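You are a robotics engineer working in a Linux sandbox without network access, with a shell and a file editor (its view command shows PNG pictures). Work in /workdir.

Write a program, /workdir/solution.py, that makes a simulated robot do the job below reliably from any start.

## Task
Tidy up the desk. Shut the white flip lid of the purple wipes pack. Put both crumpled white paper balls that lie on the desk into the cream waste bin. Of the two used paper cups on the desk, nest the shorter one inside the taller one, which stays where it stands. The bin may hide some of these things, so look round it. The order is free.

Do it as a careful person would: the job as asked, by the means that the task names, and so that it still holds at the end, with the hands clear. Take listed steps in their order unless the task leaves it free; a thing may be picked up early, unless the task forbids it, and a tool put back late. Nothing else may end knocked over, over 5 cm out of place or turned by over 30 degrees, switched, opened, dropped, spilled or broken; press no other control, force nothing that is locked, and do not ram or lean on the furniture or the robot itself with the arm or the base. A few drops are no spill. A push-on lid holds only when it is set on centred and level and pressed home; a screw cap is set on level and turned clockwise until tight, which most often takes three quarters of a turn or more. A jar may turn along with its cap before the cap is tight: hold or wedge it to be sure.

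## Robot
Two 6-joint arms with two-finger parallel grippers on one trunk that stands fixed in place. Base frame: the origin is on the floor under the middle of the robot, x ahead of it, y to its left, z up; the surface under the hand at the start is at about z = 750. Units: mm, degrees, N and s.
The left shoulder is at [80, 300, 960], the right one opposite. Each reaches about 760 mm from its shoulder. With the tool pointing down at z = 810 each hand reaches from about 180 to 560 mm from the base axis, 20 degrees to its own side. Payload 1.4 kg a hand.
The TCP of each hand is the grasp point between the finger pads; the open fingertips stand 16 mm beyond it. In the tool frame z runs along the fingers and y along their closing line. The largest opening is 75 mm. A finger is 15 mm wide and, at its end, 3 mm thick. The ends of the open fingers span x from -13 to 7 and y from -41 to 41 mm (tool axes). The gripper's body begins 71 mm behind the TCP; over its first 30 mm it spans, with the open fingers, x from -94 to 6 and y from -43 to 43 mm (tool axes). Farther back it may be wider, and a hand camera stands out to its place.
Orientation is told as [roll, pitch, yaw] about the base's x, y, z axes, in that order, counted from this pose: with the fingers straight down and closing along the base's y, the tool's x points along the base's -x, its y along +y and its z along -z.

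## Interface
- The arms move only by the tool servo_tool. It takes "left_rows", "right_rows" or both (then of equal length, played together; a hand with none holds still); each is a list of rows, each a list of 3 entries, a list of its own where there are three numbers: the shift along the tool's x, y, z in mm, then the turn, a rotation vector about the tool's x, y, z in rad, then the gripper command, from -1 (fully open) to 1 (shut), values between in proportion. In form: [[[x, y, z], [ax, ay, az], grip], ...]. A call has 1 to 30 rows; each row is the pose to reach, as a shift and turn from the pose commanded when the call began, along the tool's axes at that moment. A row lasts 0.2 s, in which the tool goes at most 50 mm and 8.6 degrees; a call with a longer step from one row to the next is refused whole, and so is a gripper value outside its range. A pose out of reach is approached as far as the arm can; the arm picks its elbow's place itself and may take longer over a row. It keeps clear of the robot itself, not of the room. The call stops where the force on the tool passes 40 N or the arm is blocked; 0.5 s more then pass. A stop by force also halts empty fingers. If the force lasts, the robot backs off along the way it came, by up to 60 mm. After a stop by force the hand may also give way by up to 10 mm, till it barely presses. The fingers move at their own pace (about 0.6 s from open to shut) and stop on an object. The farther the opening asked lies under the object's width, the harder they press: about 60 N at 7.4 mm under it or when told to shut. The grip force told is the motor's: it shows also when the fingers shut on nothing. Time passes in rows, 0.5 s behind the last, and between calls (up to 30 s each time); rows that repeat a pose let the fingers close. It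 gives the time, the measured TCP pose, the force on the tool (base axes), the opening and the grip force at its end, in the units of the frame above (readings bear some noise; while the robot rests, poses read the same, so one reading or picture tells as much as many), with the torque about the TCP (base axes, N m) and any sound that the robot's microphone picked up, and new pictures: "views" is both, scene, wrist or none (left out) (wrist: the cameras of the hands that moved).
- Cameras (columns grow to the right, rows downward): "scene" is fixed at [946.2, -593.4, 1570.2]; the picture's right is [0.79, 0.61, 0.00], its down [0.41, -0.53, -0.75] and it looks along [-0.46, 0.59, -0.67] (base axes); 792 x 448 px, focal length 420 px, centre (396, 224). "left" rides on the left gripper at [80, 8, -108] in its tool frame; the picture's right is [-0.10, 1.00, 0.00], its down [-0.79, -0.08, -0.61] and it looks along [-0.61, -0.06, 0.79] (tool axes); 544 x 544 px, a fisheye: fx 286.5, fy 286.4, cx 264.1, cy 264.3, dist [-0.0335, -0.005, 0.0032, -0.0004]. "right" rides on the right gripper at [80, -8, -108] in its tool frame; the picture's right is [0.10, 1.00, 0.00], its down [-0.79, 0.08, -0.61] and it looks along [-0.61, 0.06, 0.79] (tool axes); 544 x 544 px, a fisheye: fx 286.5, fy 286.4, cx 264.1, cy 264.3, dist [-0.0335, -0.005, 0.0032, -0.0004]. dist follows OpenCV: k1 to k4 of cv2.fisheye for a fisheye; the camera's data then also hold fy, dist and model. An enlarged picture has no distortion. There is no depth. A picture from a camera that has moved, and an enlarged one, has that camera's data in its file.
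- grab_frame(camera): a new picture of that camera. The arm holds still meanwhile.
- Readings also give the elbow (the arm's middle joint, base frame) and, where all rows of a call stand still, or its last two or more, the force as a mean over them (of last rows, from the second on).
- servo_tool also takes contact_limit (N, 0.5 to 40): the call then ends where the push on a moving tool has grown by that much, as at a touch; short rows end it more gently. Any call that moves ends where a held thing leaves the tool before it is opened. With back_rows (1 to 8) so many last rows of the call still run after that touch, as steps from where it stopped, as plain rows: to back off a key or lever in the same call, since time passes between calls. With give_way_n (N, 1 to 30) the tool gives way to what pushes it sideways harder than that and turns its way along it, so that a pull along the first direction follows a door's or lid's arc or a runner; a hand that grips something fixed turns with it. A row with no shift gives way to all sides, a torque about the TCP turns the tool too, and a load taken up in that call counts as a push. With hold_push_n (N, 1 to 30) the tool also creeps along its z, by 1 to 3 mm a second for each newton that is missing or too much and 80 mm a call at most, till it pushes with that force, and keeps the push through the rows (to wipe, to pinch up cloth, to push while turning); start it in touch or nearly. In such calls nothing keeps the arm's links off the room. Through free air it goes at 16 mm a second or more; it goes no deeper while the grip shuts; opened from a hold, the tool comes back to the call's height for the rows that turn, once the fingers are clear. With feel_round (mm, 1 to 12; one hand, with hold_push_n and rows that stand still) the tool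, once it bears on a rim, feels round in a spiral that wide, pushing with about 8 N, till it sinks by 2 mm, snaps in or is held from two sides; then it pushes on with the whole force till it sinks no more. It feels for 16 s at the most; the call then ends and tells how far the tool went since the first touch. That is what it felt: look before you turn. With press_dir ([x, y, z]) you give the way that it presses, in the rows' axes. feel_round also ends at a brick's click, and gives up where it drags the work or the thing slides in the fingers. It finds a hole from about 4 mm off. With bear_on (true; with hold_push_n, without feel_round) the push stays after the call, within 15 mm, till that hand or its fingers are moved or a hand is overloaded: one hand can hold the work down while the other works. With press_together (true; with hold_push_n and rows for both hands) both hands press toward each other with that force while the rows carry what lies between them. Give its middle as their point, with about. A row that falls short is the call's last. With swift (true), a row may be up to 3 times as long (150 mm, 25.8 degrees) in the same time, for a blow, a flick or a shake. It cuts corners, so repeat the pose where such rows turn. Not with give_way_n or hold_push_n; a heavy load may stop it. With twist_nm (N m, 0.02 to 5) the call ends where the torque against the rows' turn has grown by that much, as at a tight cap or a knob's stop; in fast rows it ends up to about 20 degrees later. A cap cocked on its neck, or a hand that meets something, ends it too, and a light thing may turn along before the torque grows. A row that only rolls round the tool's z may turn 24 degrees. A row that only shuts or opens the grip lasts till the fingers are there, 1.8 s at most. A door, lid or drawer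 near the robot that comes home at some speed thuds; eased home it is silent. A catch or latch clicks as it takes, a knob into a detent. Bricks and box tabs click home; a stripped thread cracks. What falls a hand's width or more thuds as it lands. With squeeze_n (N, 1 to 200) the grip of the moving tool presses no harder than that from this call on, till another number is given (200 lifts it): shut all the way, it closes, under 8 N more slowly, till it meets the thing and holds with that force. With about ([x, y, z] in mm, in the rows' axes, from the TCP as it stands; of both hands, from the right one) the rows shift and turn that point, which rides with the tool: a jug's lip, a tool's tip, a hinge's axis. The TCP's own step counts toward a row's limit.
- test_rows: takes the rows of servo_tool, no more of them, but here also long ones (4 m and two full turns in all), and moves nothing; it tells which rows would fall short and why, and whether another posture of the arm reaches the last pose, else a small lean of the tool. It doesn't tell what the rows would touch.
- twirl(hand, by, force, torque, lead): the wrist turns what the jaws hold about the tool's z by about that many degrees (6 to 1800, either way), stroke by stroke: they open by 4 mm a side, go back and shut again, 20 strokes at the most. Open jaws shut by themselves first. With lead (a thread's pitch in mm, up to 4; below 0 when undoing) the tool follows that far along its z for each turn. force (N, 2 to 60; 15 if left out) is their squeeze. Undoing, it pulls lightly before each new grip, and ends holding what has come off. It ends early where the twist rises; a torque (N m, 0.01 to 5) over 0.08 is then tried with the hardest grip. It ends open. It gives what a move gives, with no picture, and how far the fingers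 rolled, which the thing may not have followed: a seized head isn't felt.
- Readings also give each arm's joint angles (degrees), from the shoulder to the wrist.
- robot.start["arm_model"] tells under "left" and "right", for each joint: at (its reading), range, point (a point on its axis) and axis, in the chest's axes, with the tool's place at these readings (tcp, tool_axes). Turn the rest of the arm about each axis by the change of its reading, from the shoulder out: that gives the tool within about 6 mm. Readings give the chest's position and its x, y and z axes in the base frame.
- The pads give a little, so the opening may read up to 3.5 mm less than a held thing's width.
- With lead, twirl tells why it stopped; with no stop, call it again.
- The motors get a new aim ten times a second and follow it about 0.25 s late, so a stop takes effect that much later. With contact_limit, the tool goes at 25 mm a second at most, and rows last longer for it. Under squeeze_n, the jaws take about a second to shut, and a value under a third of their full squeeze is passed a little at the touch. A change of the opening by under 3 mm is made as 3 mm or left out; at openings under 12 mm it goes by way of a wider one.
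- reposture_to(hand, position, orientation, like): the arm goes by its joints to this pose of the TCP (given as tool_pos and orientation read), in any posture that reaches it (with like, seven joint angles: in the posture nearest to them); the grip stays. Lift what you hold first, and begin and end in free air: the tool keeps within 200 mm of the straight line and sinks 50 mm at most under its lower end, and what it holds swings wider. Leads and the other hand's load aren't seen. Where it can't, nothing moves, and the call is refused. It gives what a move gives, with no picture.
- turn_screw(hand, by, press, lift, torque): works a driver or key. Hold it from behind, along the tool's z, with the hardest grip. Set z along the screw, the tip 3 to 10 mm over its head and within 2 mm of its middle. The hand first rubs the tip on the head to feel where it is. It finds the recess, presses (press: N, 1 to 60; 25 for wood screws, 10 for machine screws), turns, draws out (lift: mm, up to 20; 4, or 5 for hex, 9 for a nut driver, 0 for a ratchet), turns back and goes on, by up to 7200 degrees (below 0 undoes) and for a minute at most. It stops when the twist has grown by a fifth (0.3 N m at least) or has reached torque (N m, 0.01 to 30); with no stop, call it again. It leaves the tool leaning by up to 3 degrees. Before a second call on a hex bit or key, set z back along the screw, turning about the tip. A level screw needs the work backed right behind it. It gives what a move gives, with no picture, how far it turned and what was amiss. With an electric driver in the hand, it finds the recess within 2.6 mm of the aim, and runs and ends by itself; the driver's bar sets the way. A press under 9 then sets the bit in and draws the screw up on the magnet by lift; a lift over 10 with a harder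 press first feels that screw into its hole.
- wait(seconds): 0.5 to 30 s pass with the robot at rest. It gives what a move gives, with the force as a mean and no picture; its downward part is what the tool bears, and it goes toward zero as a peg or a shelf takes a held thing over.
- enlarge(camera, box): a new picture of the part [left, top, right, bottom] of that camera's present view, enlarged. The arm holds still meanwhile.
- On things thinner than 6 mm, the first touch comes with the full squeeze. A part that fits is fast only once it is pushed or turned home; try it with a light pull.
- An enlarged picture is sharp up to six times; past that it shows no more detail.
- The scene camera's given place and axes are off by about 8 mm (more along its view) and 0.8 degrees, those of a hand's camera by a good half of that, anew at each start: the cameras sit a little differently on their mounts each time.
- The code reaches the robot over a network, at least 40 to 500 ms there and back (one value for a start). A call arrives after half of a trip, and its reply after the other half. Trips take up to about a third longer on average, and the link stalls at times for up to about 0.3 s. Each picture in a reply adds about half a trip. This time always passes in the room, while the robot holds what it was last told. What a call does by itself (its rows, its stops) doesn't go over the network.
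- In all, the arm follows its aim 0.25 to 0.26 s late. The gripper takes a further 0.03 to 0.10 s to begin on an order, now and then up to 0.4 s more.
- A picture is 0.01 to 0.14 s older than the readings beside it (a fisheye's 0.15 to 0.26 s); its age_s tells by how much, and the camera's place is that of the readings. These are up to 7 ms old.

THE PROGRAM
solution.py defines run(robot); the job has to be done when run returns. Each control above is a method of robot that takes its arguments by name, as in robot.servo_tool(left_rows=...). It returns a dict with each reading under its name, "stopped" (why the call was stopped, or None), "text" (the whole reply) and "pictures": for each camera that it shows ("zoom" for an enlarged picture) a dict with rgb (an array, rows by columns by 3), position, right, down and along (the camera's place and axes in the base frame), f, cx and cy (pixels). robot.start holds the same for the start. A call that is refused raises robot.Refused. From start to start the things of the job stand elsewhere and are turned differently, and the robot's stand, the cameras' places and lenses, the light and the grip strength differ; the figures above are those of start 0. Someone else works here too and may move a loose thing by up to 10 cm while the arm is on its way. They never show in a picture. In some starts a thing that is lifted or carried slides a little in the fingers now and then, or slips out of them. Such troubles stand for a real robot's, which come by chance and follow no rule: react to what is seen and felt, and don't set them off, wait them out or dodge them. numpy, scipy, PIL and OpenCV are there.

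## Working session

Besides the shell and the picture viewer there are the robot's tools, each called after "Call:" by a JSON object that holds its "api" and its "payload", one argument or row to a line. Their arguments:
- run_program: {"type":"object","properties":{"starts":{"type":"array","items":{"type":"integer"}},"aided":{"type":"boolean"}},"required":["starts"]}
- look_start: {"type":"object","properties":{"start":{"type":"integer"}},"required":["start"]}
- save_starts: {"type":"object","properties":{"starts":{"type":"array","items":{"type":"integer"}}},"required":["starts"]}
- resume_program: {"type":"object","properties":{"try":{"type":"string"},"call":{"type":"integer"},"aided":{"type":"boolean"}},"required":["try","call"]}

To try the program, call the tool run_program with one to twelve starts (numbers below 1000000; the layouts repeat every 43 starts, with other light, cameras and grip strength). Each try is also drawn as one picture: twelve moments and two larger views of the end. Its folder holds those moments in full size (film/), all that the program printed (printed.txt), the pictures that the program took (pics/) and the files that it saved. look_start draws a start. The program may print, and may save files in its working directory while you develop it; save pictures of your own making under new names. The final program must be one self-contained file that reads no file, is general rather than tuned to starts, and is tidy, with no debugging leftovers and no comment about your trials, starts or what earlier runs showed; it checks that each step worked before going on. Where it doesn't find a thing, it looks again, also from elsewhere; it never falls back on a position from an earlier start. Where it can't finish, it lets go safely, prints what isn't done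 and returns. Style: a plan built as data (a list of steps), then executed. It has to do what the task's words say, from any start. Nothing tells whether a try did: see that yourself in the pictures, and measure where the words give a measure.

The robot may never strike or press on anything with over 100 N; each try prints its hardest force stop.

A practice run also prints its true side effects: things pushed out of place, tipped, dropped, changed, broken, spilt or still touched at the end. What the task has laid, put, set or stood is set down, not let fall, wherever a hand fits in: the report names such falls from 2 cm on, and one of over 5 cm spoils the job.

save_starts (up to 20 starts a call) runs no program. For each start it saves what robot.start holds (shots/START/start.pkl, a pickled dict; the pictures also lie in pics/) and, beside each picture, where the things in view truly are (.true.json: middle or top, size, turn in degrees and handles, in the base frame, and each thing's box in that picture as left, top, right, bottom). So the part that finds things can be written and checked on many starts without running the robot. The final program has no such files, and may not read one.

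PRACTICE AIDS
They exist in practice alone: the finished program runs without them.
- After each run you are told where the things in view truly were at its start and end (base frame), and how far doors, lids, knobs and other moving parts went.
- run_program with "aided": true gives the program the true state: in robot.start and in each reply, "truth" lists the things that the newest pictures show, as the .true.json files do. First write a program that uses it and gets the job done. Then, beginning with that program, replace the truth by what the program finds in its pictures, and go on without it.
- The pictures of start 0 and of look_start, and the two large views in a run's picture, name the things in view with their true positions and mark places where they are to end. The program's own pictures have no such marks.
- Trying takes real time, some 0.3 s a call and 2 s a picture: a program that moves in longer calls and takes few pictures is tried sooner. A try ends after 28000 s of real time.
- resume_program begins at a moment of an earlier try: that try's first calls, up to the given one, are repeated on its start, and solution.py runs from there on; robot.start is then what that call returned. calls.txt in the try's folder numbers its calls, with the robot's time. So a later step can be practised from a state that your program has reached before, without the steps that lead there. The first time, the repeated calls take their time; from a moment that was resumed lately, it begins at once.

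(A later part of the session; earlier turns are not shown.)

```bash
cd /workdir; cat src/10_head.py src/12_debug.py src/15_things.py src/20_view.py
```

```text
"""Tidy the desk: shut the wipes lid, bin both paper balls, nest the paper cups.

All places are kept in the desk frame, which is the base frame as the scene camera sees it.
Each arm learns where its hand truly is in that frame by matching the grain of the desk between
its own camera and the scene camera.  Units: mm, degrees, N.
"""
from collections import namedtuple
from contextlib import contextmanager
from copy import copy
from dataclasses import dataclass, field
from functools import cached_property, partial

import cv2
import numpy as np
from scipy.ndimage import map_coordinates
from scipy.optimize import least_squares
from scipy.sparse.csgraph import dijkstra
from scipy.spatial.transform import Rotation

DESK = 750.0
UP = np.array([0.0, 0.0, 1.0])
WORK_AREA = np.array([[290.0, -590.0], [910.0, 450.0]])

# Cups and bin are open cones: radii of the foot, of the wall's top and of the rim's crest.  So are the nested cups.
Cone = namedtuple("Cone", "foot wall rim bead height")
SHORT_CUP = Cone(foot=26.5, wall=37.2, rim=37.2, bead=1.6, height=98.0)
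TALL_CUP = SHORT_CUP._replace(height=115.0)
STACKS = [TALL_CUP._replace(wall=37.2 + 0.093 * rise, height=115.0 + rise) for rise in (21, 25, 29, 33, 37, 43)]
BIN = Cone(foot=96.0, wall=124.0, rim=125.5, bead=5.0, height=255.0)
BALL_RADIUS = 30.0  # the least that a crumpled sheet has, though from afar only its core may show
BALL_HEIGHT = 0.66  # of a ball's middle over the desk, in radii


class Failed(Exception):
    """A step did not work out; it may be tried again."""


# ---------------------------------------------------------------- geometry

def rot(axis, angle):
    """Rotation matrices about a coordinate axis (0, 1, 2), for one angle or an array of them."""
    angle = np.radians(np.asarray(angle, float))
    i, j = (axis + 1) % 3, (axis + 2) % 3
    matrix = np.zeros(angle.shape + (3, 3))
    matrix[..., axis, axis] = 1
    matrix[..., i, i] = matrix[..., j, j] = np.cos(angle)
    matrix[..., j, i] = np.sin(angle)
    matrix[..., i, j] = -np.sin(angle)
    return matrix


def turn(vector):
    return Rotation.from_rotvec(vector, degrees=True).as_matrix()


def turn_of(matrix):
    return Rotation.from_matrix(matrix).as_rotvec(degrees=True)


def attitude(yaw, tilt, roll=0.0):
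    """Tool axes for fingers that head along yaw, are tilted up from straight down, and rolled."""
    return rot(2, yaw) @ rot(1, 180.0 - np.asarray(tilt, float)) @ rot(2, roll)


def heading(yaw):
    return rot(2, yaw)[..., 0]


def bearing(vector):
    return np.degrees(np.arctan2(vector[..., 1], vector[..., 0]))


def apply(matrix, vector):
    return (matrix @ np.asarray(vector, float)[..., None])[..., 0]


def norm(vector):
    return np.linalg.norm(vector, axis=-1)


def unit(vector):
    return vector / (norm(vector)[..., None] + 1e-12)


def grid(*axes):
    """All combinations of the given values, one a row."""
    return np.stack(np.meshgrid(*axes, indexing="ij"), -1).reshape(-1, len(axes)).astype(float)


def span(reach, step):
    return np.arange(-(reach // step), reach // step + 1) * step


def at_height(place, height):
    return np.array([place[0], place[1], DESK + height])


def blur(image, sigma):
    return cv2.GaussianBlur(image, (0, 0), sigma)


def disc(radius):
    size = 2 * max(int(round(radius)), 1) + 1
    return cv2.getStructuringElement(cv2.MORPH_ELLIPSE, (size, size))

import os, pickle, time  #D
np.set_printoptions(precision=1, suppress=True, linewidth=220)  #D
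DEBUG = {"out": None, "views": []}  #D
def note(*words):  #D
    if DEBUG["out"]: print(*[round(float(w), 2) if isinstance(w, (float, np.floating)) else w for w in words], file=DEBUG["out"], flush=True)  #D
def keep(tag, v, *things):  #D
    if DEBUG["out"] and v is not None:  #D
        lens = dict(v.lens, rgb=np.clip(v.lens["rgb"], 0, 255).astype(np.uint8)); n = len(DEBUG["views"]); DEBUG["views"].append(tag); note("[view %d %s]" % (n, tag))  #D
        pickle.dump(dict(tag=tag, lens=lens, position=v.position, axes=v.axes, usable=np.packbits(v.usable), wood=v.wood, things=[(type(t).__name__, {k: tuple(x) if k == "cone" else x for k, x in vars(t).items()}) for t in things if t]), open("view%02d.pkl" % n, "wb"))  #D
# ---------------------------------------------------------------- the things on the desk
# Each has a middle, outline points that enclose it, and a gap from any point to its surface.

@dataclass(eq=False)
class Vessel:
    cone: Cone
    foot: np.ndarray
    lean: np.ndarray = field(default_factory=lambda: np.eye(3))
    oval: tuple = (1.0, 1.0, 1.0)

    def place(self, local):
        return self.foot + np.multiply(local, self.oval) @ self.lean.T

    def local(self, points):
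        return (points - self.foot) @ self.lean / self.oval

    @property
    def middle(self):
        return self.place(UP * self.cone.height / 2)

    def outline(self, grow=0.0):
        ring, cone = heading(np.arange(0, 360, 12)), self.cone
        foot, rim = ring * (cone.foot + grow), ring * (cone.rim + cone.bead + grow)
        return self.place(np.r_[foot - UP * grow, rim + UP * (cone.height + grow)])

    def moved(self, shift, axes):
        return Vessel(self.cone, shift + axes @ self.foot, axes @ self.lean, self.oval)

    def spheres(self):
        """Spheres that cover a cup."""
        ring = heading(np.arange(0, 360, 45))
        return np.c_[self.place(np.r_[ring * 18 + UP * 9, ring * 26 + UP * 88, [UP * 48]]), [12] * 8 + [14] * 8 + [33]]

    def gap(self, points):
        local = self.local(points)
        offset = np.stack([norm(local[..., :2]) - self.cone.foot, local[..., 2]], -1)
        wall = np.array([self.cone.rim - self.cone.foot, self.cone.height])
        return norm(offset - np.clip(offset @ wall / (wall @ wall), 0, 1)[..., None] * wall) - self.cone.bead


@dataclass(eq=False)
class Ball:
    middle: np.ndarray
    radius: float

    def outline(self, grow=0.0):
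        return self.middle + (self.radius + grow) * unit(grid(*[[-1, -0.4, 0.4, 1]] * 3))

    def moved(self, shift, axes):
        return Ball(shift + axes @ self.middle, self.radius)

    def spheres(self):
        return np.r_[self.middle, self.radius][None]

    def gap(self, points):
        return norm(points - self.middle) - self.radius


@dataclass(eq=False)
class Pack:
    """The wipes pack.  Its own x runs along it and its y toward the side of the lid's hinge."""
    foot: np.ndarray
    yaw: float
    lid_open: bool = True

    HALF = np.array([100.0, 50.0, 34.0])
    HINGE, LID_HALF, LID_CORNER, LID_SWING = np.array([0.0, 29.0, 65.0]), np.array([39.0, 28.0, 0.0]), 13.0, 100.0

    def place(self, local):
        return self.foot + np.asarray(local, float) @ rot(2, self.yaw).T

    @property
    def middle(self):
        return self.foot + UP * self.HALF[2]

    def skin(self):
        """Points on the rounded body."""
        ring = heading(np.arange(0, 360, 5.0)) * [1, 1.7, 0]
        ring /= (ring ** 6).sum(1, keepdims=True) ** (1 / 6)
        levels = [(90, 44, 3), (99, 50, 28), (92, 48, 45), (82, 42, 59), (50, 22, 61)]
        return self.place(np.concatenate([ring * [length, width, 0] + UP * height for length, width, height in levels]))

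    def lid(self, grow=0.0):
        """Points round the open lid's edge, in order."""
        ring = heading(np.arange(0, 360, 7.5)) * (self.LID_HALF + [4, 4, 0])
        core = ring.clip(*np.outer([-1, 1], self.LID_HALF - [self.LID_CORNER, self.LID_CORNER, 0]))
        edge = core + (self.LID_CORNER + grow) * unit(ring - core) - self.LID_HALF * [0, 1, 0]
        return self.place(self.HINGE + edge @ rot(0, -self.LID_SWING).T)

    def outline(self, grow=0.0):
        points = np.r_[self.skin(), self.lid(7)] if self.lid_open else self.skin()
        return points + grow * unit(points - self.middle)

    def gap(self, points):
        local = (points - self.foot) @ rot(2, self.yaw)
        boxes = [(UP * self.HALF[2], self.HALF), ([0, 35, 96], [42, 10, 34])][:1 + self.lid_open]
        beyond = np.array([np.abs(local - middle) - half for middle, half in boxes])
        return (norm(np.maximum(beyond, 0)) + np.minimum(beyond.max(-1), 0)).min(0)


@dataclass(eq=False)
class Level:
    """Everything up to a height over the desk: it stands in for the things that are not yet found."""
    height: float

    def gap(self, points):
        return points[..., 2] - DESK - self.height



# ---------------------------------------------------------------- pictures

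class View:
    """A picture, the pose of its camera in the desk frame, and which of its pixels are of use."""

    def __init__(self, picture, position=None, axes=None):
        self.lens = picture
        self.rgb = picture["rgb"].astype(np.float32)
        self.fisheye = picture.get("model") == "fisheye"
        self.centre = np.array([picture["cx"], picture["cy"]], float)
        self.focal = float(picture["f"])
        if position is None:
            position = picture["position"]
            axes = Rotation.from_matrix(np.c_[picture["right"], picture["down"], picture["along"]]).as_matrix()
        self.position, self.axes = np.array(position, float), axes
        self.usable = np.zeros(self.rgb.shape[:2], np.uint8)
        self.usable[2:-2, 2:-2] = 1
        if self.fisheye:
            rows, columns = np.indices(self.usable.shape)
            self.usable[np.hypot(columns - self.centre[0], rows - self.centre[1]) > 1.07 * self.focal] = 0
        self.wood = np.zeros(3, np.float32)

    def _distortion(self, angle):
        return 1 + sum(k * angle ** (2 * n + 2) for n, k in enumerate(self.lens["dist"]))

    def pixels(self, local):
        """Pixels of points that are given in the camera's axes."""
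        if not self.fisheye:
            return self.centre + self.focal * local[..., :2] / np.maximum(local[..., 2:], 1e-3)
        off_axis = norm(local[..., :2]) + 1e-9
        angle = np.minimum(np.arctan2(off_axis, local[..., 2]), 1.5)
        return self.centre + self.focal * local[..., :2] * (angle * self._distortion(angle) / off_axis)[..., None]

    def project(self, points):
        return self.pixels((points - self.position) @ self.axes)

    def rays(self, pixels):
        flat = (np.asarray(pixels, float) - self.centre) / self.focal
        radius = norm(flat)[..., None] + 1e-9
        angle = np.arctan(radius)
        if self.fisheye:
            for _ in range(6):
                angle = radius / self._distortion(angle)
        return np.concatenate([flat / radius * np.sin(angle), np.cos(angle)], -1) @ self.axes.T

    def on_plane(self, pixels, height):
        rays = self.rays(pixels)
        return self.position + rays * (DESK + height - self.position[2]) / np.minimum(rays[..., 2:], -1e-3)

    def scale(self, point):
        """Pixels a millimetre at that point."""
        offset = point - self.position
        return self.focal / (norm(offset) if self.fisheye else np.maximum(offset @ self.axes[:, 2], 1.0))

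    def shows(self, pixels):
        return sample(self.usable, pixels, order=0) > 0

    def from_above(self, image, corner, shape, height, step):
        """An image of this view laid on a level plane: rows run along x, columns along y."""
        points = grid(corner[0] + step * np.arange(shape[0]), corner[1] + step * np.arange(shape[1]), [DESK + height])
        pixels = self.project(points).reshape(*shape, 2).clip(-9, 9999).astype(np.float32)
        return cv2.remap(image.astype(np.float32), pixels[..., 0], pixels[..., 1], cv2.INTER_LINEAR)

    def outline_mask(self, points):
        """The pixels within the convex outline of those points."""
        mask = np.zeros_like(self.usable)
        hull = cv2.convexHull(self.project(points).clip(-3000, 3000).round().astype(np.int32))
        return cv2.fillConvexPoly(mask, hull, 1)

    def without(self, things, grow=3.0):
        """The same view, in which the pixels of those things are of no use."""
        view = copy(self)
        view.usable = self.usable.copy()
        for thing in things:
            view.usable[self.outline_mask(thing.outline(grow)) > 0] = 0
        return view

    @cached_property
    def _colour(self):
        red, green, blue = np.moveaxis(np.log(blur(self.rgb, 1.1) + 2), -1, 0)
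        return np.dstack([red - blue, green - (red + blue) / 2, (red + green + blue) / 3])

    @cached_property
    def light(self):
        return np.log(blur(self.rgb.mean(2), 0.6) + 4)

    @cached_property
    def slopes(self):
        return np.gradient(blur(self.light, 1.0))[::-1]

    @cached_property
    def colour(self):
        """Warmth, greenness and brightness, as logarithms and counted from the desk's own."""
        return self._colour - self.wood

    def wood_colour(self):
        """The colour of the desk as this camera shows it: on the work area, the warm one that is least green."""
        rows, columns = np.nonzero(self.usable[::3, ::3])
        places = self.on_plane(3 * np.c_[columns, rows], 0)[:, :2]
        on_desk = ((places > WORK_AREA[0]) & (places < WORK_AREA[1])).all(1)
        colours = self._colour[3 * rows[on_desk], 3 * columns[on_desk]]
        colours = colours[colours[:, 2] > np.median(colours[:, 2]) - 0.5]
        colours = colours[colours[:, 0] > np.percentile(colours[:, 0], 80) - 0.1]
        colours = colours[colours[:, 1] < np.percentile(colours[:, 1], 15) + 0.03]
        return np.median(colours, 0)

    @cached_property
    def bare(self):
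        """The pixels that show the bare desk."""
        warmth, green, bright = np.moveaxis(blur(self.colour, 1.0), -1, 0)
        return (warmth > -0.14) & (np.abs(green) < 0.036) & (bright > -1.0)

    @cached_property
    def white(self):
        warmth, green, bright = np.moveaxis(self.colour, -1, 0)
        return (warmth < -0.14) & (warmth > -0.62) & (green < 0.03) & (bright > -0.7)

    @cached_property
    def creased(self):
        """How much the light changes in the direction in which it changes least."""
        down, right = np.gradient(blur(self.light, 0.7))
        a, b, c = (blur(product, 3.0) for product in (down * down, down * right, right * right))
        return np.sqrt(np.maximum((a + c) / 2 - np.hypot((a - c) / 2, b), 0))

    @cached_property
    def purple(self):
        return self.white & (self.colour[..., 1] < -0.065) & (self.colour[..., 0] < -0.27)


def sample(image, pixels, order=1):
    return map_coordinates(image, [pixels[..., 1], pixels[..., 0]], order=order, mode="nearest")


class SceneCamera:
    """The fixed camera.  Its views are put together from enlarged pictures."""

    def __init__(self, robot):
        self.robot = robot
        self.whole = View(robot.start["pictures"]["scene"])
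        self.wood = self.whole.wood_colour()

    def view(self, points, detail):
        """A view of the space within those points, with about detail pixels a millimetre; None if out of sight."""
        whole = self.whole
        zoom = float(np.clip(detail / whole.scale(points.mean(0)), 1.5, 6))
        wanted = whole.outline_mask(points)
        left, top, width, height = cv2.boundingRect(wanted)
        if min(width, height) < 8:
            return None
        full = np.array(wanted.shape[::-1])
        low, extent, tile = np.array([left, top]), np.array([width, height]), (full / zoom).astype(int)
        size, centre = (extent * zoom).astype(int), (whole.centre - low) * zoom
        rgb, covered = np.zeros((size[1], size[0], 3), np.float32), np.zeros(size[::-1], np.uint8)
        counts = np.ceil(extent / (tile - 4)).astype(int)
        starts = [low[k] + (extent[k] - counts[k] * (tile[k] - 4) - 4) // 2 + (tile[k] - 4) * np.arange(counts[k]) for k in (0, 1)]
        for x, y in grid(*starts).clip(0, full - tile).astype(int).tolist():
            box = [x, y, x + int(tile[0]), y + int(tile[1])]
            if wanted[y:box[3], x:box[2]].mean() > 0.02:
                picture = self.robot.enlarge(camera="scene", box=box)["pictures"]["zoom"]
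                ratio = whole.focal * zoom / picture["f"]
                warp = np.c_[ratio * np.eye(2), centre - ratio * np.array([picture["cx"], picture["cy"]])]
                inside = cv2.warpAffine(np.full(picture["rgb"].shape[:2], 255, np.uint8), warp, size.tolist()) == 255
                small = cv2.resize(picture["rgb"], tile.tolist(), interpolation=cv2.INTER_AREA)
                exposure = np.median((small.mean(2) + 1) / (whole.rgb[y:box[3], x:box[2]].mean(2) + 1))
                rgb[inside] = cv2.warpAffine(picture["rgb"], warp, size.tolist())[inside] / exposure
                covered[inside] = 1
        view = View({"rgb": rgb, "f": whole.focal * zoom, "cx": centre[0], "cy": centre[1]}, whole.position, whole.axes)
        view.usable &= cv2.erode(covered, disc(3))
        view.wood = self.wood
        return view


class DeskMap:
    """The grain of the desk from above, a millimetre a cell, gathered from the scene camera."""

    CORNER, SHAPE = np.array([100, -850]), (1050, 1550)
    WINDOW, PATCH, SEARCH, WARP = 440, 40, 48, 24

    def __init__(self):
        self.grain = np.zeros(self.SHAPE, np.float32)
        self.detail = np.zeros(self.SHAPE, np.float32)

    @staticmethod
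    def grain_of(view, corner, shape):
        known = view.from_above(view.bare & view.usable, corner, shape, 0, 1) > 0.99
        if view.fisheye:
            points = grid(corner[0] + np.arange(shape[0]), corner[1] + np.arange(shape[1]), [DESK])
            smear = norm(points - view.position) ** 2 / (view.position[2] - DESK) / view.focal
            known &= smear.reshape(shape) < 2.5
        known = cv2.morphologyEx(known.astype(np.uint8), cv2.MORPH_CLOSE, disc(1))
        known = cv2.erode(known, disc(3)).astype(np.float32)

        def smooth(image, sigma):
            return blur(image * known, sigma) / (blur(known, sigma) + 1e-4)

        light = view.from_above(view.light, corner, shape, 0, 1)
        grain = smooth(light, 1.0) - smooth(light, 5.0)
        return known * grain / (np.sqrt(smooth(grain * grain, 12.0)) + 0.004), known > 0

    def add(self, view):
        rows, columns = view.usable.shape
        corners = view.on_plane(grid([0, columns], [0, rows]), 0)[:, :2] - self.CORNER
        low = np.clip(corners.min(0), 0, np.subtract(self.SHAPE, 20)).astype(int)
        high = np.clip(corners.max(0), low + 20, self.SHAPE).astype(int)
        part = np.s_[low[0]:high[0], low[1]:high[1]]
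        grain, known = self.grain_of(view, self.CORNER + low, tuple(high - low))
        better = known & (self.detail[part] < view.focal)
        self.grain[part][better] = grain[better]
        self.detail[part][better] = view.focal

    def register(self, view, doubt):
        """The shift and turn that put a hand camera right, with their covariance, or None.

        doubt is the covariance of the view's present pose."""
        size, patch, search, warp = self.WINDOW, self.PATCH, self.SEARCH, self.WARP
        look = view.axes[:, 2] - 0.5 * view.axes[:, 1]
        middle = view.position[:2] + look[:2] / max(-look[2], 0.6) * (view.position[2] - DESK)
        low = np.clip(middle - size / 2 - self.CORNER, search, np.subtract(self.SHAPE, size + search)).astype(int)
        part = np.s_[low[0] - search:low[0] + size + search, low[1] - search:low[1] + size + search]
        mapped, corner = self.grain[part], self.CORNER + low
        grain, known = self.grain_of(view, corner, (size, size))
        cells = [(i, j) for i in range(0, size, patch) for j in range(0, size, patch)
                 if known[i:i + patch, j:j + patch].mean() > 0.25]
        if len(cells) < 5:
            return None

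        def landing(change, points):
            rays, origin = (points - view.position) @ turn(change[3:]).T, view.position + change[:3]
            return origin[:2] + rays[:, :2] * (DESK - origin[2]) / rays[:, 2:]

        wide = patch + 2 * search
        matches = [np.pad(cv2.matchTemplate(mapped[i:i + wide, j:j + wide], grain[i:i + patch, j:j + patch],
                                            cv2.TM_CCORR), warp) for i, j in cells]
        centres = np.c_[corner + np.array(cells) + patch / 2, np.full(len(cells), DESK)]
        guesses = []
        count = 200 if doubt[4, 4] < 1 else 1500
        for change in np.random.default_rng(0).multivariate_normal(np.zeros(6), 1.5 * doubt, count):
            moves = landing(change, centres) - centres[:, :2]
            usual = np.median(moves, 0)
            shifts = np.clip(moves - usual, -warp, warp).round().astype(int) + warp
            total = sum(m[i:i + 2 * search + 1, j:j + 2 * search + 1] for m, (i, j) in zip(matches, shifts))
            change[:2] += np.subtract(np.unravel_index(total.argmax(), total.shape), search) - usual
            guesses.append((total.max(), change))

        cell = np.argwhere(known[::2, ::3]) * [2, 3]
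        points, values = np.c_[corner + cell, np.full(len(cell), DESK)], grain[cell[:, 0], cell[:, 1]]
        layers = np.dstack([mapped, *np.gradient(mapped), self.detail[part] > 0]).astype(np.float32)
        prior = np.linalg.inv(9 * doubt)

        def refine(change):
            for _ in range(25):
                landed = landing(change, points)
                where = (landed - corner + search).astype(np.float32)[None]
                found = cv2.remap(layers, where[..., 1], where[..., 0], cv2.INTER_LINEAR)[0]
                shared = found[:, 3] > 0.99
                if shared.sum() < 800:
                    return 0.0, change, None
                slopes = np.stack([((landing(change + nudge, points) - landed) * found[:, 1:3]).sum(1) / 1e-3
                                   for nudge in 1e-3 * np.eye(6)], 1)[shared]
                seen, expected = values[shared], found[shared, 0]
                gain = seen @ expected / (expected @ expected)
                misfit = seen - gain * expected
                weight = gain / (8 * misfit.var())
                information = gain * weight * slopes.T @ slopes + prior
                change = change + 1.4 * np.linalg.solve(information, weight * slopes.T @ misfit - prior @ change)
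            return np.corrcoef(seen, expected)[0, 1], change, np.linalg.inv(information)

        guesses.sort(key=lambda guess: -guess[0])
        likeness, change, covariance = max((refine(guess) for _, guess in guesses[:3]), key=lambda fit: fit[0])
        return (change, covariance) if likeness > 0.55 else None
```

```bash
cd /workdir; cat src/30_find.py src/40_arm.py
```

```text
# ---------------------------------------------------------------- finding things

def peaks(score, apart, count, least):
    """The cells of the highest peaks of a score map."""
    score, found = score.astype(np.float32), []
    while len(found) < count and score.max() > least:
        i, j = np.unravel_index(score.argmax(), score.shape)
        found.append(np.array([i, j]))
        cv2.circle(score, (int(j), int(i)), int(apart), least - 1.0, -1)
    return found


def work_area_cells(step):
    return tuple(((WORK_AREA[1] - WORK_AREA[0]) / step).astype(int))


def cone_edges(cone, eye):
    """What an eye (in the cone's own axes) sees of it: points, tangents, and which lie on the rim's crest."""
    toward, away = bearing(eye), norm(eye[:2])
    taper = (cone.wall - cone.foot) / cone.height
    points, tangents = [np.zeros((0, 3))], [np.zeros((0, 3))]

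    def arc(angles, radius, height):
        points.append(heading(angles) * radius + UP * height)
        tangents.append(heading(angles + 90))

    from_above = eye[2] - cone.height > 0.15 * away
    if from_above:
        arc(np.arange(0, 360, 9), cone.rim, cone.height - cone.bead / 2)
    else:
        arc(toward + span(64, 8), cone.rim + cone.bead / 3, cone.height)
    grazing = (cone.foot + taper * eye[2]) / away
    if grazing < 0.8:
        half = np.degrees(np.arccos(grazing))
        heights = np.linspace(0.08, 0.82 if from_above else 0.94, 14 if from_above else 22)[:, None] * cone.height
        for side in (-1, 1):
            outward = heading(toward + side * half)
            points.append(outward * (cone.foot + taper * heights) + UP * heights)
            tangents.append(np.tile(unit(UP + taper * outward), (len(heights), 1)))
        arc(toward + (0 if eye[2] > 0 else 180) + np.linspace(-0.75, 0.75, 14) * half, cone.foot, 0)
    points, tangents = np.concatenate(points), np.concatenate(tangents)
    return points, tangents, (np.arange(len(points)) < 40) & from_above


def edge_strength(view, pixels, normals, crest, width):
    """How clearly the picture shows a bright line (crest) or a step of light or warmth at these pixels."""
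    across = normals * np.where(crest, width, 1.3)[..., None]
    here, inner, outer = (sample(view.light, pixels + k * across) for k in (0, -1, 1))
    warmth = sample(view.colour[..., 0], pixels + across) - sample(view.colour[..., 0], pixels - across)
    line = np.minimum(here - inner, here - outer) + 0.5 * (2 * here - inner - outer)
    return np.where(crest, line, np.hypot(inner - outer, 1.5 * warmth))


def fit_vessel(view, guess, doubt, search=True):
    """Fit a vessel to its edges in the view.  Gives the vessel and the share of its edges that were found.

    doubt tells how far the guess may be off along its own x, y, z and in its lean about x, y."""
    cone, doubt = guess.cone, np.asarray(doubt, float)
    free, waist = doubt > 0, UP * cone.height / 2

    def placed(change):
        full = np.zeros(5)
        full[free] = change
        lean = guess.lean @ turn([full[3], full[4], 0])
        return Vessel(cone, guess.middle + guess.lean @ full[:3] - lean @ waist, lean, guess.oval)

    def edges(vessel):
        local, tangents, crest = cone_edges(cone, vessel.local(view.position))
        points = vessel.place(local)
        along = unit(view.project(vessel.place(local + 0.1 * tangents)) - view.project(points))
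        return local, points, along[:, ::-1] * [1, -1], crest, np.maximum(1.9 * cone.bead * view.scale(points), 1.6)

    change = np.zeros(free.sum())
    if search:
        _, points, normals, crest, width = edges(guess)
        shifts = grid(*[span(reach, max(1.5 / view.scale(guess.middle), reach / 12)) for reach in doubt[:3]])
        pixels = view.project(points + (shifts @ guess.lean.T)[:, None])
        strength = np.sqrt(edge_strength(view, pixels, normals, crest, width).clip(0, 0.5))
        change[:free[:3].sum()] = shifts[np.where(view.shows(pixels), strength, 0.3).sum(1).argmax()][free[:3]]

    for reach in (9, 6, 4, 3, 3) if free[3:].any() else (4, 3, 3):
        local, points, normals, crest, width = edges(placed(change))
        offsets = span(reach, 0.2)
        pixels = view.project(points)[:, None] + offsets[:, None] * normals[:, None]
        strength = edge_strength(view, pixels, normals[:, None], crest[:, None], width[:, None])
        best, seen = strength.argmax(1), view.shows(pixels).all(1)
        keep = seen & (strength.max(1) > 0.08) & (best > 0) & (best < len(offsets) - 1)
        found = pixels[np.arange(len(best)), best]

        def misfit(trial):
            gaps = ((view.project(placed(trial).place(local)) - found) * normals).sum(1)
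            return np.r_[gaps[keep], trial / doubt[free]]

        fit = least_squares(misfit, change, loss="cauchy", f_scale=0.7)
        change = fit.x
    slack = 0.8 + 0.3 * cone.bead * view.scale(guess.middle)
    return placed(change), (np.abs(fit.fun[:-len(change)]) < slack).sum() / max(seen.sum(), 28)


def fit_standing(view, guess, doubt):
    """Fit a vessel that stands on the desk, though the view may show everything a little too large or small."""
    rough, _ = fit_vessel(view, guess, [doubt, doubt, 0, 0, 0])
    vessel, share = fit_vessel(view, rough, [0.012 * norm(view.position - rough.foot)] * 3 + [0, 0], search=False)
    return Vessel(guess.cone, view.on_plane(view.project(vessel.foot), 0)), share


def rim_candidates(view, cone, count):
    """Standing vessels whose rim, a bright ring, seems to show in the view."""
    step = cone.bead
    margin, inner = int(cone.rim / step) + 5, work_area_cells(step)
    plane = (WORK_AREA[0] - margin * step, np.add(inner, 2 * margin), cone.height, step)
    light = view.from_above(blur(view.light, 0.4 * step * view.scale(at_height(WORK_AREA.mean(0), 0))), *plane)
    known = view.from_above(view.usable, *plane) > 0.99
    score = np.zeros(inner, np.float32)
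    for outward in heading(np.arange(0, 360, 7.5))[:, :2]:
        corners = [margin + np.round(outward * (cone.rim / step + k)).astype(int) for k in (-2.6, 0, 2.6)]
        parts = [np.s_[i:i + inner[0], j:j + inner[1]] for i, j in corners]
        inside, crest, outside = (light[part] for part in parts)
        score += np.minimum(crest - inside, crest - outside).clip(-0.04, 0.1) * (known[parts[0]] & known[parts[2]]) / 48
    return [Vessel(cone, at_height(WORK_AREA[0] + step * cell, 0)) for cell in peaks(score, cone.rim / step, count, 0.008)]


def share_inside(view, thing, wanted):
    inside = (view.outline_mask(thing.outline()) & view.usable) > 0
    return wanted[inside].mean() if inside.any() else 0.0


def find_bin(view):
    """The cream bin, or None."""
    cream = (view.colour[..., 1] > 0.025) & (view.colour[..., 0] > -0.25)
    fits = [fit_standing(view, guess, 16) for guess in rim_candidates(view, BIN, 4)]
    fits = [fit for fit in fits if fit[1] > 0.35 and share_inside(view, fit[0], cream) > 0.6]
    return max(fits, key=lambda fit: fit[1])[0] if fits else None


def find_cups(view, cones):
    """For each standing cup in the view, its fits as each of these cones; the clearest cup comes first."""
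    cups = []
    for guess in rim_candidates(view, SHORT_CUP._replace(height=np.mean([cone.height for cone in cones])), 5):
        rim = view.project(guess.foot + UP * guess.cone.height)
        fits = [fit_standing(view, Vessel(cone, at_height(view.on_plane(rim, cone.height), 0)), 7) for cone in cones]
        if max(share for _, share in fits) > (0.75 if view.fisheye else 0.6) and view.scale(guess.middle) > 0.7:
            cups.append(fits)
    return sorted(cups, key=lambda fits: -max(share for _, share in fits))


def facing(view, place, reach, layers):
    """Two axes across the line of sight at that place, and those layers of the view on a square there."""
    ray = unit(place - view.position)
    sideways = unit(np.cross(UP, ray))
    axes = np.array([sideways, np.cross(ray, sideways)])
    pixels = view.project(place + grid(span(reach, 1), span(reach, 1)) @ axes).reshape(2 * reach + 1, -1, 2)
    return axes, [sample(layer.astype(np.float32), pixels) for layer in layers]


def fit_paper(view, near):
    """The round patch of crumpled paper with bare desk round it by that place, as a ball at the same distance, or None."""
    reach, half = 72, 48
    axes, (seen, white, bare, creased) = facing(view, near, reach, (view.usable, view.white, view.bare, view.creased))
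    paper = seen * (white * np.minimum(creased / 0.012, 1) - bare)
    radial = norm(grid(span(half, 1), span(half, 1))).reshape(2 * half + 1, -1)
    fits = []
    for radius in range(20, 39):
        kernel = 1.0 * (radial < radius) * (radial > radius - 12) - (radial >= radius) * (radial < radius + 7)
        score = cv2.matchTemplate(paper, kernel.astype(np.float32), cv2.TM_CCORR) / radius
        fits.append((score.max(), radius, np.unravel_index(score.argmax(), score.shape)))
    _, radius, (i, j) = max(fits)
    part = np.s_[i:i + len(radial), j:j + len(radial)]
    inside = (radial < radius - 3) & (seen[part] > 0.99)
    around = (radial > radius + 3) & (radial < radius + 10) & (seen[part] > 0.99)
    if inside.sum() < 0.4 * (radial < radius - 3).sum() or around.sum() < 400:
        return None
    alone = bare[part][around].mean()
    smooth_share = 50 if alone > 0.8 else 25  # a ball has a flat side, but so have the things next to it
    crumpled = np.percentile(creased[part][inside], smooth_share) * min(view.scale(near), 1.6)
    if crumpled < 0.019 or white[part][inside].mean() < 0.85 or alone < 0.55:
        return None
    return Ball(near + (np.array([i, j]) + half - reach) @ axes, radius)


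def find_balls(view):
    """Crumpled white balls: round patches of paper colour, full of creases that run every way."""
    step, height = 2.0, 20.0
    creases = np.minimum(view.creased, 0.03) * view.white * view.usable
    score = blur(view.from_above(creases, WORK_AREA[0], work_area_cells(step), height, step), 6)
    fits = [fit_paper(view, at_height(WORK_AREA[0] + step * cell, height)) for cell in peaks(score, 20, 14, 0.005)]
    balls = []
    for patch in filter(None, fits):
        middle = view.on_plane(view.project(patch.middle), BALL_HEIGHT * max(patch.radius, BALL_RADIUS))
        radius = patch.radius * norm(middle - view.position) / norm(patch.middle - view.position)
        if radius > 23 and view.scale(middle) > 0.75 and all(other.gap(middle) > 0 for other in balls):
            balls.append(Ball(middle, max(radius, BALL_RADIUS)))
    return balls


def sight_ball(view, ball):
    """A known ball as a hand's camera shows it from near by; None where it is no longer there."""
    reach, half, ray = 84, 50, unit(ball.middle - view.position)
    axes, (seen, white, creased) = facing(view, ball.middle, reach, (view.usable, view.white, view.creased))
    oval = 5 + ball.radius * np.array([1, np.hypot(ray[2], 0.75 * norm(ray[:2]))])
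    radial = norm(grid(span(half, 1), span(half, 1)) / oval).reshape(2 * half + 1, -1)
    kernel = 1.0 * (radial < 1) - (radial >= 1) * (radial < 1.22)
    score = cv2.matchTemplate(seen * (np.minimum(creased / 0.025, 1) - 0.55), kernel.astype(np.float32), cv2.TM_CCORR)
    i, j = np.unravel_index(blur(score, 3).argmax(), score.shape)
    inside = np.pad(radial < 0.8, [(i, len(score) - 1 - i), (j, len(score) - 1 - j)]) & (seen > 0.99)
    note("paper", np.array([i, j]) + half - reach, inside.sum(), white[inside].mean(), 100 * np.percentile(creased[inside], [25, 50]), ray[2])  #D
    if inside.sum() < 700 or white[inside].mean() < 0.55 or np.median(creased[inside]) < 0.016:
        return None
    aside, along = np.array([i, j]) + half - reach + [0, 3]  # its own shadow adds to the creases at its foot
    level = axes[1] * [1, 1, 0]
    return Ball(ball.middle + aside * axes[0] + 1.2 * along * level / (level @ level + 0.2), ball.radius)


def best_pack(pack, rate, *stages):
    """Shift and turn the pack to the place that rates best.  Each stage is a reach, a step and the turns to try."""
    for reach, step, turns in stages:
        shifts = grid(span(reach, step), span(reach, step), [0])
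        scores = np.array([rate(Pack(pack.foot, pack.yaw + yaw), shifts) for yaw in turns])
        i, j = np.unravel_index(scores.argmax(), scores.shape)
        pack = Pack(pack.foot + shifts[j], pack.yaw + turns[i])
    return pack, scores.max()


def find_pack(views):
    """The purple pack, or None.  The larger purple end and the open lid tell which way round it lies."""
    step = 4.0
    purple = sum(view.from_above(view.purple & view.usable, WORK_AREA[0], work_area_cells(step), 35, step) for view in views)
    found = peaks(blur(purple, 9), 25, 1, 0.04)
    if not found:
        return None

    def body(pack, shifts):
        return sum(body_evidence(view, pack, shifts) for view in views)

    def whole(pack, shifts):
        return body(pack, shifts) + sum(lid_evidence(view, pack, shifts) for view in views)

    guess = Pack(at_height(WORK_AREA[0] + step * found[0], 0), 0.0)
    rough, score = best_pack(guess, body, (110, 10, np.arange(0, 360, 12)), (12, 2, span(12, 2)))
    pack, _ = best_pack(rough, whole, (14, 2, np.r_[span(9, 3), span(9, 3) + 180]), (2, 0.5, span(3, 1)))
    evidence = max(lid_evidence(view, pack, np.zeros((1, 3)))[0] for view in views)
    note('pack', rough.foot, rough.yaw, score, pack.foot, pack.yaw, evidence)  #D
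    if score < 0.3:
        return None
    return pack if evidence > 0.33 else rough


def body_evidence(view, pack, shifts):
    """For each shift of the pack, how much the view speaks for its body: white, purple at one end, desk round it."""
    skin = pack.skin()
    ray = unit(pack.middle - view.position)
    hull = skin[cv2.convexHull(view.project(skin).astype(np.float32), returnPoints=False)[:, 0]]
    closed = np.r_[hull, hull[:1]]
    length = np.r_[0, np.cumsum(norm(np.diff(closed, axis=0)))]
    edge = np.stack([np.interp(np.linspace(0, length[-1], 48, endpoint=False), length, closed[:, k]) for k in range(3)], 1)
    outward = unit(np.cross(np.roll(edge, -1, 0) - np.roll(edge, 1, 0), ray))
    end = pack.place(grid([66, 78], span(30, 15), [50]))

    def mean(layer, points):
        return sample(layer, view.project(points + shifts[:, None]), order=0).mean(1)

    wrapper, usable = view.white & ~view.bare, view.usable > 0
    inside = usable * (0.6 * wrapper - 0.2 - view.bare)
    outside = usable * (0.4 * view.bare - 0.3 * wrapper - 0.7 * view.purple)
    return (mean(inside, np.r_[edge - 5 * outward, skin[::12]]) + mean(outside, edge + 7 * outward)
            + mean(usable * (0.3 * view.purple - 0.2), end))


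def sight_pack(view, pack):
    """A known pack as a hand's camera shows it, best by its open lid; None where it is no longer there."""
    by_lid, lid = best_pack(pack, partial(lid_evidence, view), (12, 1.5, span(6, 2)), (1.5, 0.5, span(2, 1)))
    by_body, body = best_pack(pack, partial(body_evidence, view), (30, 3, span(6, 3)))
    note("lid seen", by_lid.foot - pack.foot, by_lid.yaw - pack.yaw, lid, by_body.foot - pack.foot, by_body.yaw - pack.yaw, body)  #D
< truncated lines 274-303 >
...[-16.2, 37.2, 1.2], [-4.0, 37.4, 15.1], [7.3, 37.5, 14.4], [6.6, 40.0, 12.2],
                        [6.4, 42.6, -1.7], [6.7, 44.4, -12.7], [6.9, 53.0, -33.7], [7.2, 59.1, -49.0]])
# Spheres (x, y, z, radius) that cover a finger, with y counted from its pad, and the gripper's body.
FINGER_SPHERES = np.array([
    [4, 1.5, 12, 3], [-2, 1.5, 12, 3], [3, 2.5, 0, 4], [-12, 2.5, 0, 4], [1, 4, -14, 6], [-13, 4, -14, 6], [-24, 4, -14, 6],
    [-2, 8, -33, 9], [-20, 8, -33, 9], [-38, 8, -33, 9], [-5, 11, -52, 12], [-28, 11, -52, 12], [-55, 11, -52, 12],
    [-6, 13, -70, 13], [-31, 13, -70, 13], [-56, 13, -70, 13], [-82, 13, -70, 13]])
BODY_SPHERES = np.r_[grid([-10, -44, -78], [-30, 0, 30], [-88], [17]),
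                     [[-44, 0, -120, 33], [-85, 0, -120, 22], [-44, 0, -166, 40]]]


def forward(joints):
    """The posture for joint angles, counted from the foot of the arm's first axis."""
    swing, lift, bend, pitch, sway, spin = np.moveaxis(joints, -1, 0)
    plane = rot(2, swing)
    elbow = SHOULDER * plane[..., 0] + UPPER_ARM * (plane @ rot(1, lift))[..., 2]
    knuckle = elbow + FOREARM * (plane @ rot(1, lift + bend - STRAIGHT))[..., 2]
    crook = knuckle - 245 * (plane @ rot(1, lift + bend))[..., 2]
    link = plane @ rot(1, lift + bend + pitch)
    wrist = knuckle + WRIST_LINK * link[..., 2]
    axes = link @ rot(0, -sway) @ rot(2, spin)
    return Posture(elbow, crook, knuckle, wrist - 80 * link[..., 0], wrist, wrist - apply(axes, TCP_TO_WRIST), axes)


def inverse(tcp, axes):
    """The elbow-up joint angles for a tool pose; out of reach, the arm is all but stretched toward it."""
    wrist = tcp + apply(axes, TCP_TO_WRIST)
    swing = bearing(wrist)
    local = rot(2, -swing) @ axes
    sway = np.degrees(np.arcsin(local[..., 1, 2].clip(-1, 1)))
    slope = np.arctan2(local[..., 0, 2], local[..., 2, 2]) % (2 * np.pi)
    spin = bearing((rot(0, sway) @ rot(1, -np.degrees(slope)) @ local)[..., 0])
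    out = norm(wrist[..., :2]) - SHOULDER - WRIST_LINK * np.sin(slope)
    up = wrist[..., 2] - WRIST_LINK * np.cos(slope)
    bend = np.arccos(np.clip((out ** 2 + up ** 2 - UPPER_ARM ** 2 - FOREARM ** 2) / (2 * UPPER_ARM * FOREARM), -1, 0.983))
    lift = np.arctan2(out, up) - np.arctan2(FOREARM * np.sin(bend), UPPER_ARM + FOREARM * np.cos(bend))
    lift, bend = np.degrees(lift), np.degrees(bend) + STRAIGHT
    return np.stack([swing, lift, bend, np.degrees(slope) - lift - bend, sway, spin], -1)


def camera_mount(picture, tool):
    """Where a hand's camera sits on the tool, set right by the edges of the open fingers in its picture."""
    view = View(picture)
    place, axes = (view.position - tool.tcp) @ tool.axes, tool.axes.T @ view.axes
    light = blur(np.sqrt(view.rgb.mean(2)), 0.8)
    counts = [14, 8, 3, 1, 5, 5, 8, 8]
    steps = np.repeat(np.diff(FINGER_EDGE, axis=0), counts, axis=0)
    shares = np.concatenate([(np.arange(count) + 0.5) / count for count in counts])[:, None]
    points = np.repeat(FINGER_EDGE[:-1], counts, axis=0) + shares * steps
    points, steps = np.r_[points, points * [1, -1, 1]], np.r_[steps, steps * [-1, 1, -1]]

    def pixels(shift, tilt=np.zeros(3)):
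        return view.pixels((points - place - shift) @ axes @ turn(tilt))

    normals = unit(pixels(-0.01 * steps) - pixels(0))[:, ::-1] * [1, -1]
    shifts = grid(span(13, 1), span(13, 1), span(16, 2))
    tried = pixels(shifts[:, None])
    contrast = sample(light, tried + 2 * normals) - sample(light, tried - 2 * normals)
    change = np.r_[shifts[contrast.clip(-1, 2).sum(1).argmax()], 0, 0, 0]
    for _ in range(3):
        across = pixels(change[:3], change[3:]) + span(3, 0.1)[:, None, None] * normals
        contrast = sample(light, across + normals) - sample(light, across - normals)
        edge, clear = across[contrast.argmax(0), np.arange(len(points))], contrast.max(0) > 0.6
        change = least_squares(lambda trial: np.r_[2 * ((pixels(trial[:3], trial[3:]) - edge) * normals).sum(1)[clear],
                                                   trial / [4, 4, 5, 0.45, 0.45, 0.45]], change, loss="soft_l1").x
    return place + change[:3], axes @ turn(change[3:])


class Arm:
    """One arm: where it truly is for given joint readings, and how to get it there against friction.

    Its errors are six joint offsets, the sag of three joints, and the shift, turn and scale (per
    cent) of the desk frame.  A Kalman filter learns them from the hand's camera.  The readings are
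    calibrated so that the offsets do not move the TCP in the posture in which the arm begins."""

    USUAL_ERROR = np.array([0, -0.3, 0, 0, 0, 0, 0.3, 0.4, 0.4, 0, 0, 0, 0, 0])
    ERROR_SPREAD = np.array([0.8, 1.2, 1.8, 3, 2, 3.3, 0.5, 0.5, 0.7, 12, 12, 4, 1, 1.5])
    UNMODELLED = np.diag([1.0, 1.0, 1.0, 0.2, 0.2, 0.2]) ** 2
    PIVOT = np.array([550.0, 0.0, DESK])

    def __init__(self, robot, side):
        self.robot, self.side = robot, side
        self.outward = 1 if side == "left" else -1
        self.base = np.array(robot.start["chest position"]) + [60, 300 * self.outward, 0]
        self.error, self.doubt = self.USUAL_ERROR.copy(), np.diag(self.ERROR_SPREAD ** 2)
        self.opening, self.held = OPEN, None
        self._read(robot.start)
        self.home, self.aim, self.way = self.joints, None, np.zeros(6)
        tool, picture = forward(self.joints), robot.start["pictures"][side]
        self.mount = camera_mount(picture, tool._replace(tcp=tool.tcp + self.base))
        self.wood = np.zeros(3, np.float32)
        self.wood = self.view(picture).wood_colour()

    def _read(self, reply):
        signs = [-self.outward, 1, 1, 1, self.outward, -self.outward]
        self.readings = list(reply[self.side + "_joint angles"])
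        self.joints = (np.delete(self.readings, 2) - [0, 0, 0, 0, 90, 0]) * signs
        self.width = reply[self.side + "_gripper_width"]

    @staticmethod
    def _levers(joints):
        """How hard the hand's weight pulls on the second, third and fourth joint; about 1 at full stretch."""
        plain = forward(joints)
        hand = norm((plain.wrist + plain.tcp)[..., :2]) / 2
        return np.stack([hand / 550, (hand - norm(plain.elbow[..., :2])) / 350,
                         (hand - norm(plain.knuckle[..., :2])) / 150], -1)

    def _offsets(self, joints, error):
        return error[:6] + (self._levers(joints) * error[6:9]) @ np.eye(6)[1:4]

    def _calibration(self, error):
        return forward(self.home).tcp - forward(self.home + self._offsets(self.home, error)).tcp

    def posture(self, joints=None, error=None):
        joints = self.joints if joints is None else joints
        error = self.error if error is None else error
        *places, axes = forward(joints + self._offsets(joints, error))
        places = np.array(places) + self._calibration(error)
        places[:2] = forward(inverse(places[-1], axes))[:2]
        frame = rot(2, error[12])
        places = self.PIVOT + error[9:12] + (1 + error[13] / 100) * (places + self.base - self.PIVOT) @ frame.T
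        return Posture(*places, frame @ axes)

    def solve(self, tcp, axes):
        """The joint readings that put the tool there, and how many degrees the joints then have to spare."""
        frame = rot(2, -self.error[12])
        tcp = apply(frame, tcp - self.PIVOT - self.error[9:12]) / (1 + self.error[13] / 100) + self.PIVOT - self.base
        true = inverse(tcp, frame @ axes)
        plain = inverse(forward(true).tcp - self._calibration(self.error), frame @ axes)
        each = np.array([true, plain, plain - self._offsets(plain, self.error)])
        return each[-1], np.minimum(each - JOINT_RANGE[0], JOINT_RANGE[1] - each).min((0, -1))

    @property
    def load(self):
        """What the hand holds (held, in the tool frame), in the desk frame."""
        tool = self.posture()
        return self.held and self.held.moved(tool.tcp, tool.axes)

    @load.setter
    def load(self, thing):
        tool = self.posture()
        self.held = thing and thing.moved(-tool.tcp @ tool.axes, tool.axes.T)

    def hand_spheres(self, opening):
        finger = FINGER_SPHERES + [0, opening / 2, 0, 0]
        stalk = np.linspace([20, 0, -120, 7], [*(self.mount[0] + [-10, 0, -8]), 7], 4)
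        camera = [[*(self.mount[0] + [4, 0, -5]), 16]]
        return np.r_[finger, finger * [1, -1, 1, 1], BODY_SPHERES, stalk, camera]

    def spheres(self, joints, tool_spheres):
        """Centres and radii of spheres that cover the given ones on the tool, the wrist and the forearm."""
        posture = self.posture(joints)
        hand = posture.tcp[..., None, :] + tool_spheres[:, :3] @ np.swapaxes(posture.axes, -1, -2)
        links = [*np.linspace(posture.motor, posture.wrist, 3)[:2], (posture.knuckle + posture.wrist) / 2,
                 *np.linspace(posture.knuckle, posture.crook, 8), posture.elbow]
        return (np.concatenate([hand, np.stack(links, -2)], -2),
                np.r_[tool_spheres[:, 3], 42, 36, 40, 43, 38, 34, 32, 32, 32, 34, 40, 45])

    def camera(self, joints=None, error=None):
        error = self.error if error is None else error
        tool = self.posture(joints, error)
        return tool.tcp + (1 + error[13] / 100) * apply(tool.axes, self.mount[0]), tool.axes @ self.mount[1]

    def view(self, picture=None):
        """What the hand's camera shows, less the hand itself."""
        picture = picture or self.robot.grab_frame(camera=self.side)["pictures"][self.side]
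        view = View(picture, *self.mount)
        finger = np.r_[FINGER_EDGE, [[-80, 37.5, -66], [7, 64, -66]]] - [0, (OPEN - self.width) / 2, 0]
        body = grid([-94, -40, 6], span(54, 18), [-70, -90, -130])
        hand = sum(view.outline_mask(part) for part in (finger, finger * [1, -1, 1], body))
        view.usable[cv2.dilate(hand, disc(3)) > 0] = 0
        view.position, view.axes = self.camera()
        view.wood = self.wood
        return view

    def learn(self, view, desk_map, joints=None):
        """Correct the arm's errors by a view that its camera took at these joint readings."""
        view.position, view.axes = self.camera(joints)
        nudged = [self.camera(joints, self.error + nudge) for nudge in 0.01 * np.eye(len(self.error))]
        slopes = np.array([np.r_[place - view.position, turn_of(axes @ view.axes.T)] for place, axes in nudged]).T / 0.01
        expected = slopes @ self.doubt @ slopes.T + self.UNMODELLED
        found = desk_map.register(view, expected + self.UNMODELLED)
        if found is None:
            return False
        change, covariance = found
        weight = np.linalg.inv(expected + covariance)
        if change @ weight @ change > 40:
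            self.doubt = self.doubt + np.diag(self.ERROR_SPREAD ** 2) / 25
            return False
        gain = self.doubt @ slopes.T @ weight
        self.error = self.error + gain @ change
        self.doubt = self.doubt - gain @ slopes @ self.doubt + np.diag(self.ERROR_SPREAD ** 2) / 2500
        view.position, view.axes = self.camera(joints)
        return True

    def _anchor(self):
        """Command the pose that the arm is in, so that its aim is known from here on."""
        self.aim, self.way = self.joints, np.zeros(6)
        tool = forward(self.joints)
        angles = Rotation.from_matrix(tool.axes @ attitude(0, 0).T).as_euler("xyz", degrees=True)
        try:
            self._read(self.robot.reposture_to(hand=self.side, position=(tool.tcp + self.base).tolist(),
                                               orientation=angles.tolist(), like=self.readings))
        except self.robot.Refused as refusal:
            note("anchor refused", refusal)  #D
            pass
        note("  anchor", self.joints - self.aim)  #D

    def _servo(self, steps, **options):
        rows = [[shift.tolist(), spin.tolist(), 1 - 2 * self.opening / OPEN] for shift, spin in steps]
        reply = self.robot.servo_tool(**{self.side + "_rows": rows}, **options)
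        self._read(reply)
        if reply["stopped"]:
            self.aim = None
        return reply

    def grip(self, opening, rows=3, **options):
        self.opening = float(np.clip(opening, 0, OPEN))
        return self._servo(np.zeros((rows, 2, 3)), **options)

    def play(self, path, pace=20.0, trim=False, **options):
        """Go through the joint readings of path, by pace millimetres a row, aiming past them by the friction.

        With trim, a joint that goes on the same way as before is just aimed farther by what it lacks."""
        if self.aim is None:
            self._anchor()
        before = self.joints  #D
        at, aims = self.joints, [self.aim]
        for joints in path:
            moves, way = np.abs(joints - at) > 0.09, np.sign(joints - at)
            friction = JOINT_FRICTION * [1, self._levers(joints)[0], 1, 1, 1, 1]
            aim = np.where(trim & (way == self.way), aims[-1] + joints - at, joints - JOINT_SAG + way * friction)
            self.way, at = np.where(moves, way, self.way), np.where(moves, joints, at)
            aims.extend(np.linspace(aims[-1], np.where(moves, aim, aims[-1]), 41)[1:])
        self.aim, tool = aims[-1], forward(np.array(aims))
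        turns = norm(turn_of(tool.axes[1:] @ np.swapaxes(tool.axes[:-1], 1, 2)))
        length = np.r_[0, np.cumsum(np.maximum(norm(np.diff(tool.tcp, axis=0)), 5 * turns) + 1e-6)]
        count = int(np.clip(np.ceil(length[-1] / pace), 1, 29))
        rows = np.searchsorted(length, length[-1] * np.r_[1:count + 1, count] / count - 1e-9)
        reply = self._servo(zip((tool.tcp[rows] - tool.tcp[0]) @ tool.axes[0],
                                np.radians(turn_of(tool.axes[0].T @ tool.axes[rows]))), **options)
        note("  play", count, "want", path[-1] - before, "left", path[-1] - self.joints, self.posture(path[-1]).tcp - self.posture().tcp, "at", self.joints[1:3], reply["stopped"] or "") if DEBUG.get("play") else 0  #D
        return reply

    def line(self, tcp, axes=None):
        """Joint readings along the straight line from where the tool is to that pose."""
        now = self.posture()
        spin = np.zeros(3) if axes is None else turn_of(axes @ now.axes.T)
        shares = np.linspace(0, 1, 2 + int(max(norm(tcp - now.tcp), 4 * norm(spin)) / 10))[1:, None]
        joints, _ = self.solve(now.tcp + shares * (tcp - now.tcp), turn(shares * spin) @ now.axes)
        return joints.clip(*JOINT_STOPS)

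    def move(self, path, pace=20.0, within=4.0):
        """Play a path and make up for what the arm lags at its end."""
        for attempt in range(3):
            stopped = self.play(path, pace, trim=attempt > 0)["stopped"]
            lag = norm(self.posture(path[-1]).tcp - self.posture().tcp)
            if stopped or lag > 30:
                self.aim = None
                raise Failed(f"the {self.side} arm was held up: {stopped or 'it lags behind'}")
            if lag < within:
                return
            path, pace = path[-1:], min(pace, 8.0)
```

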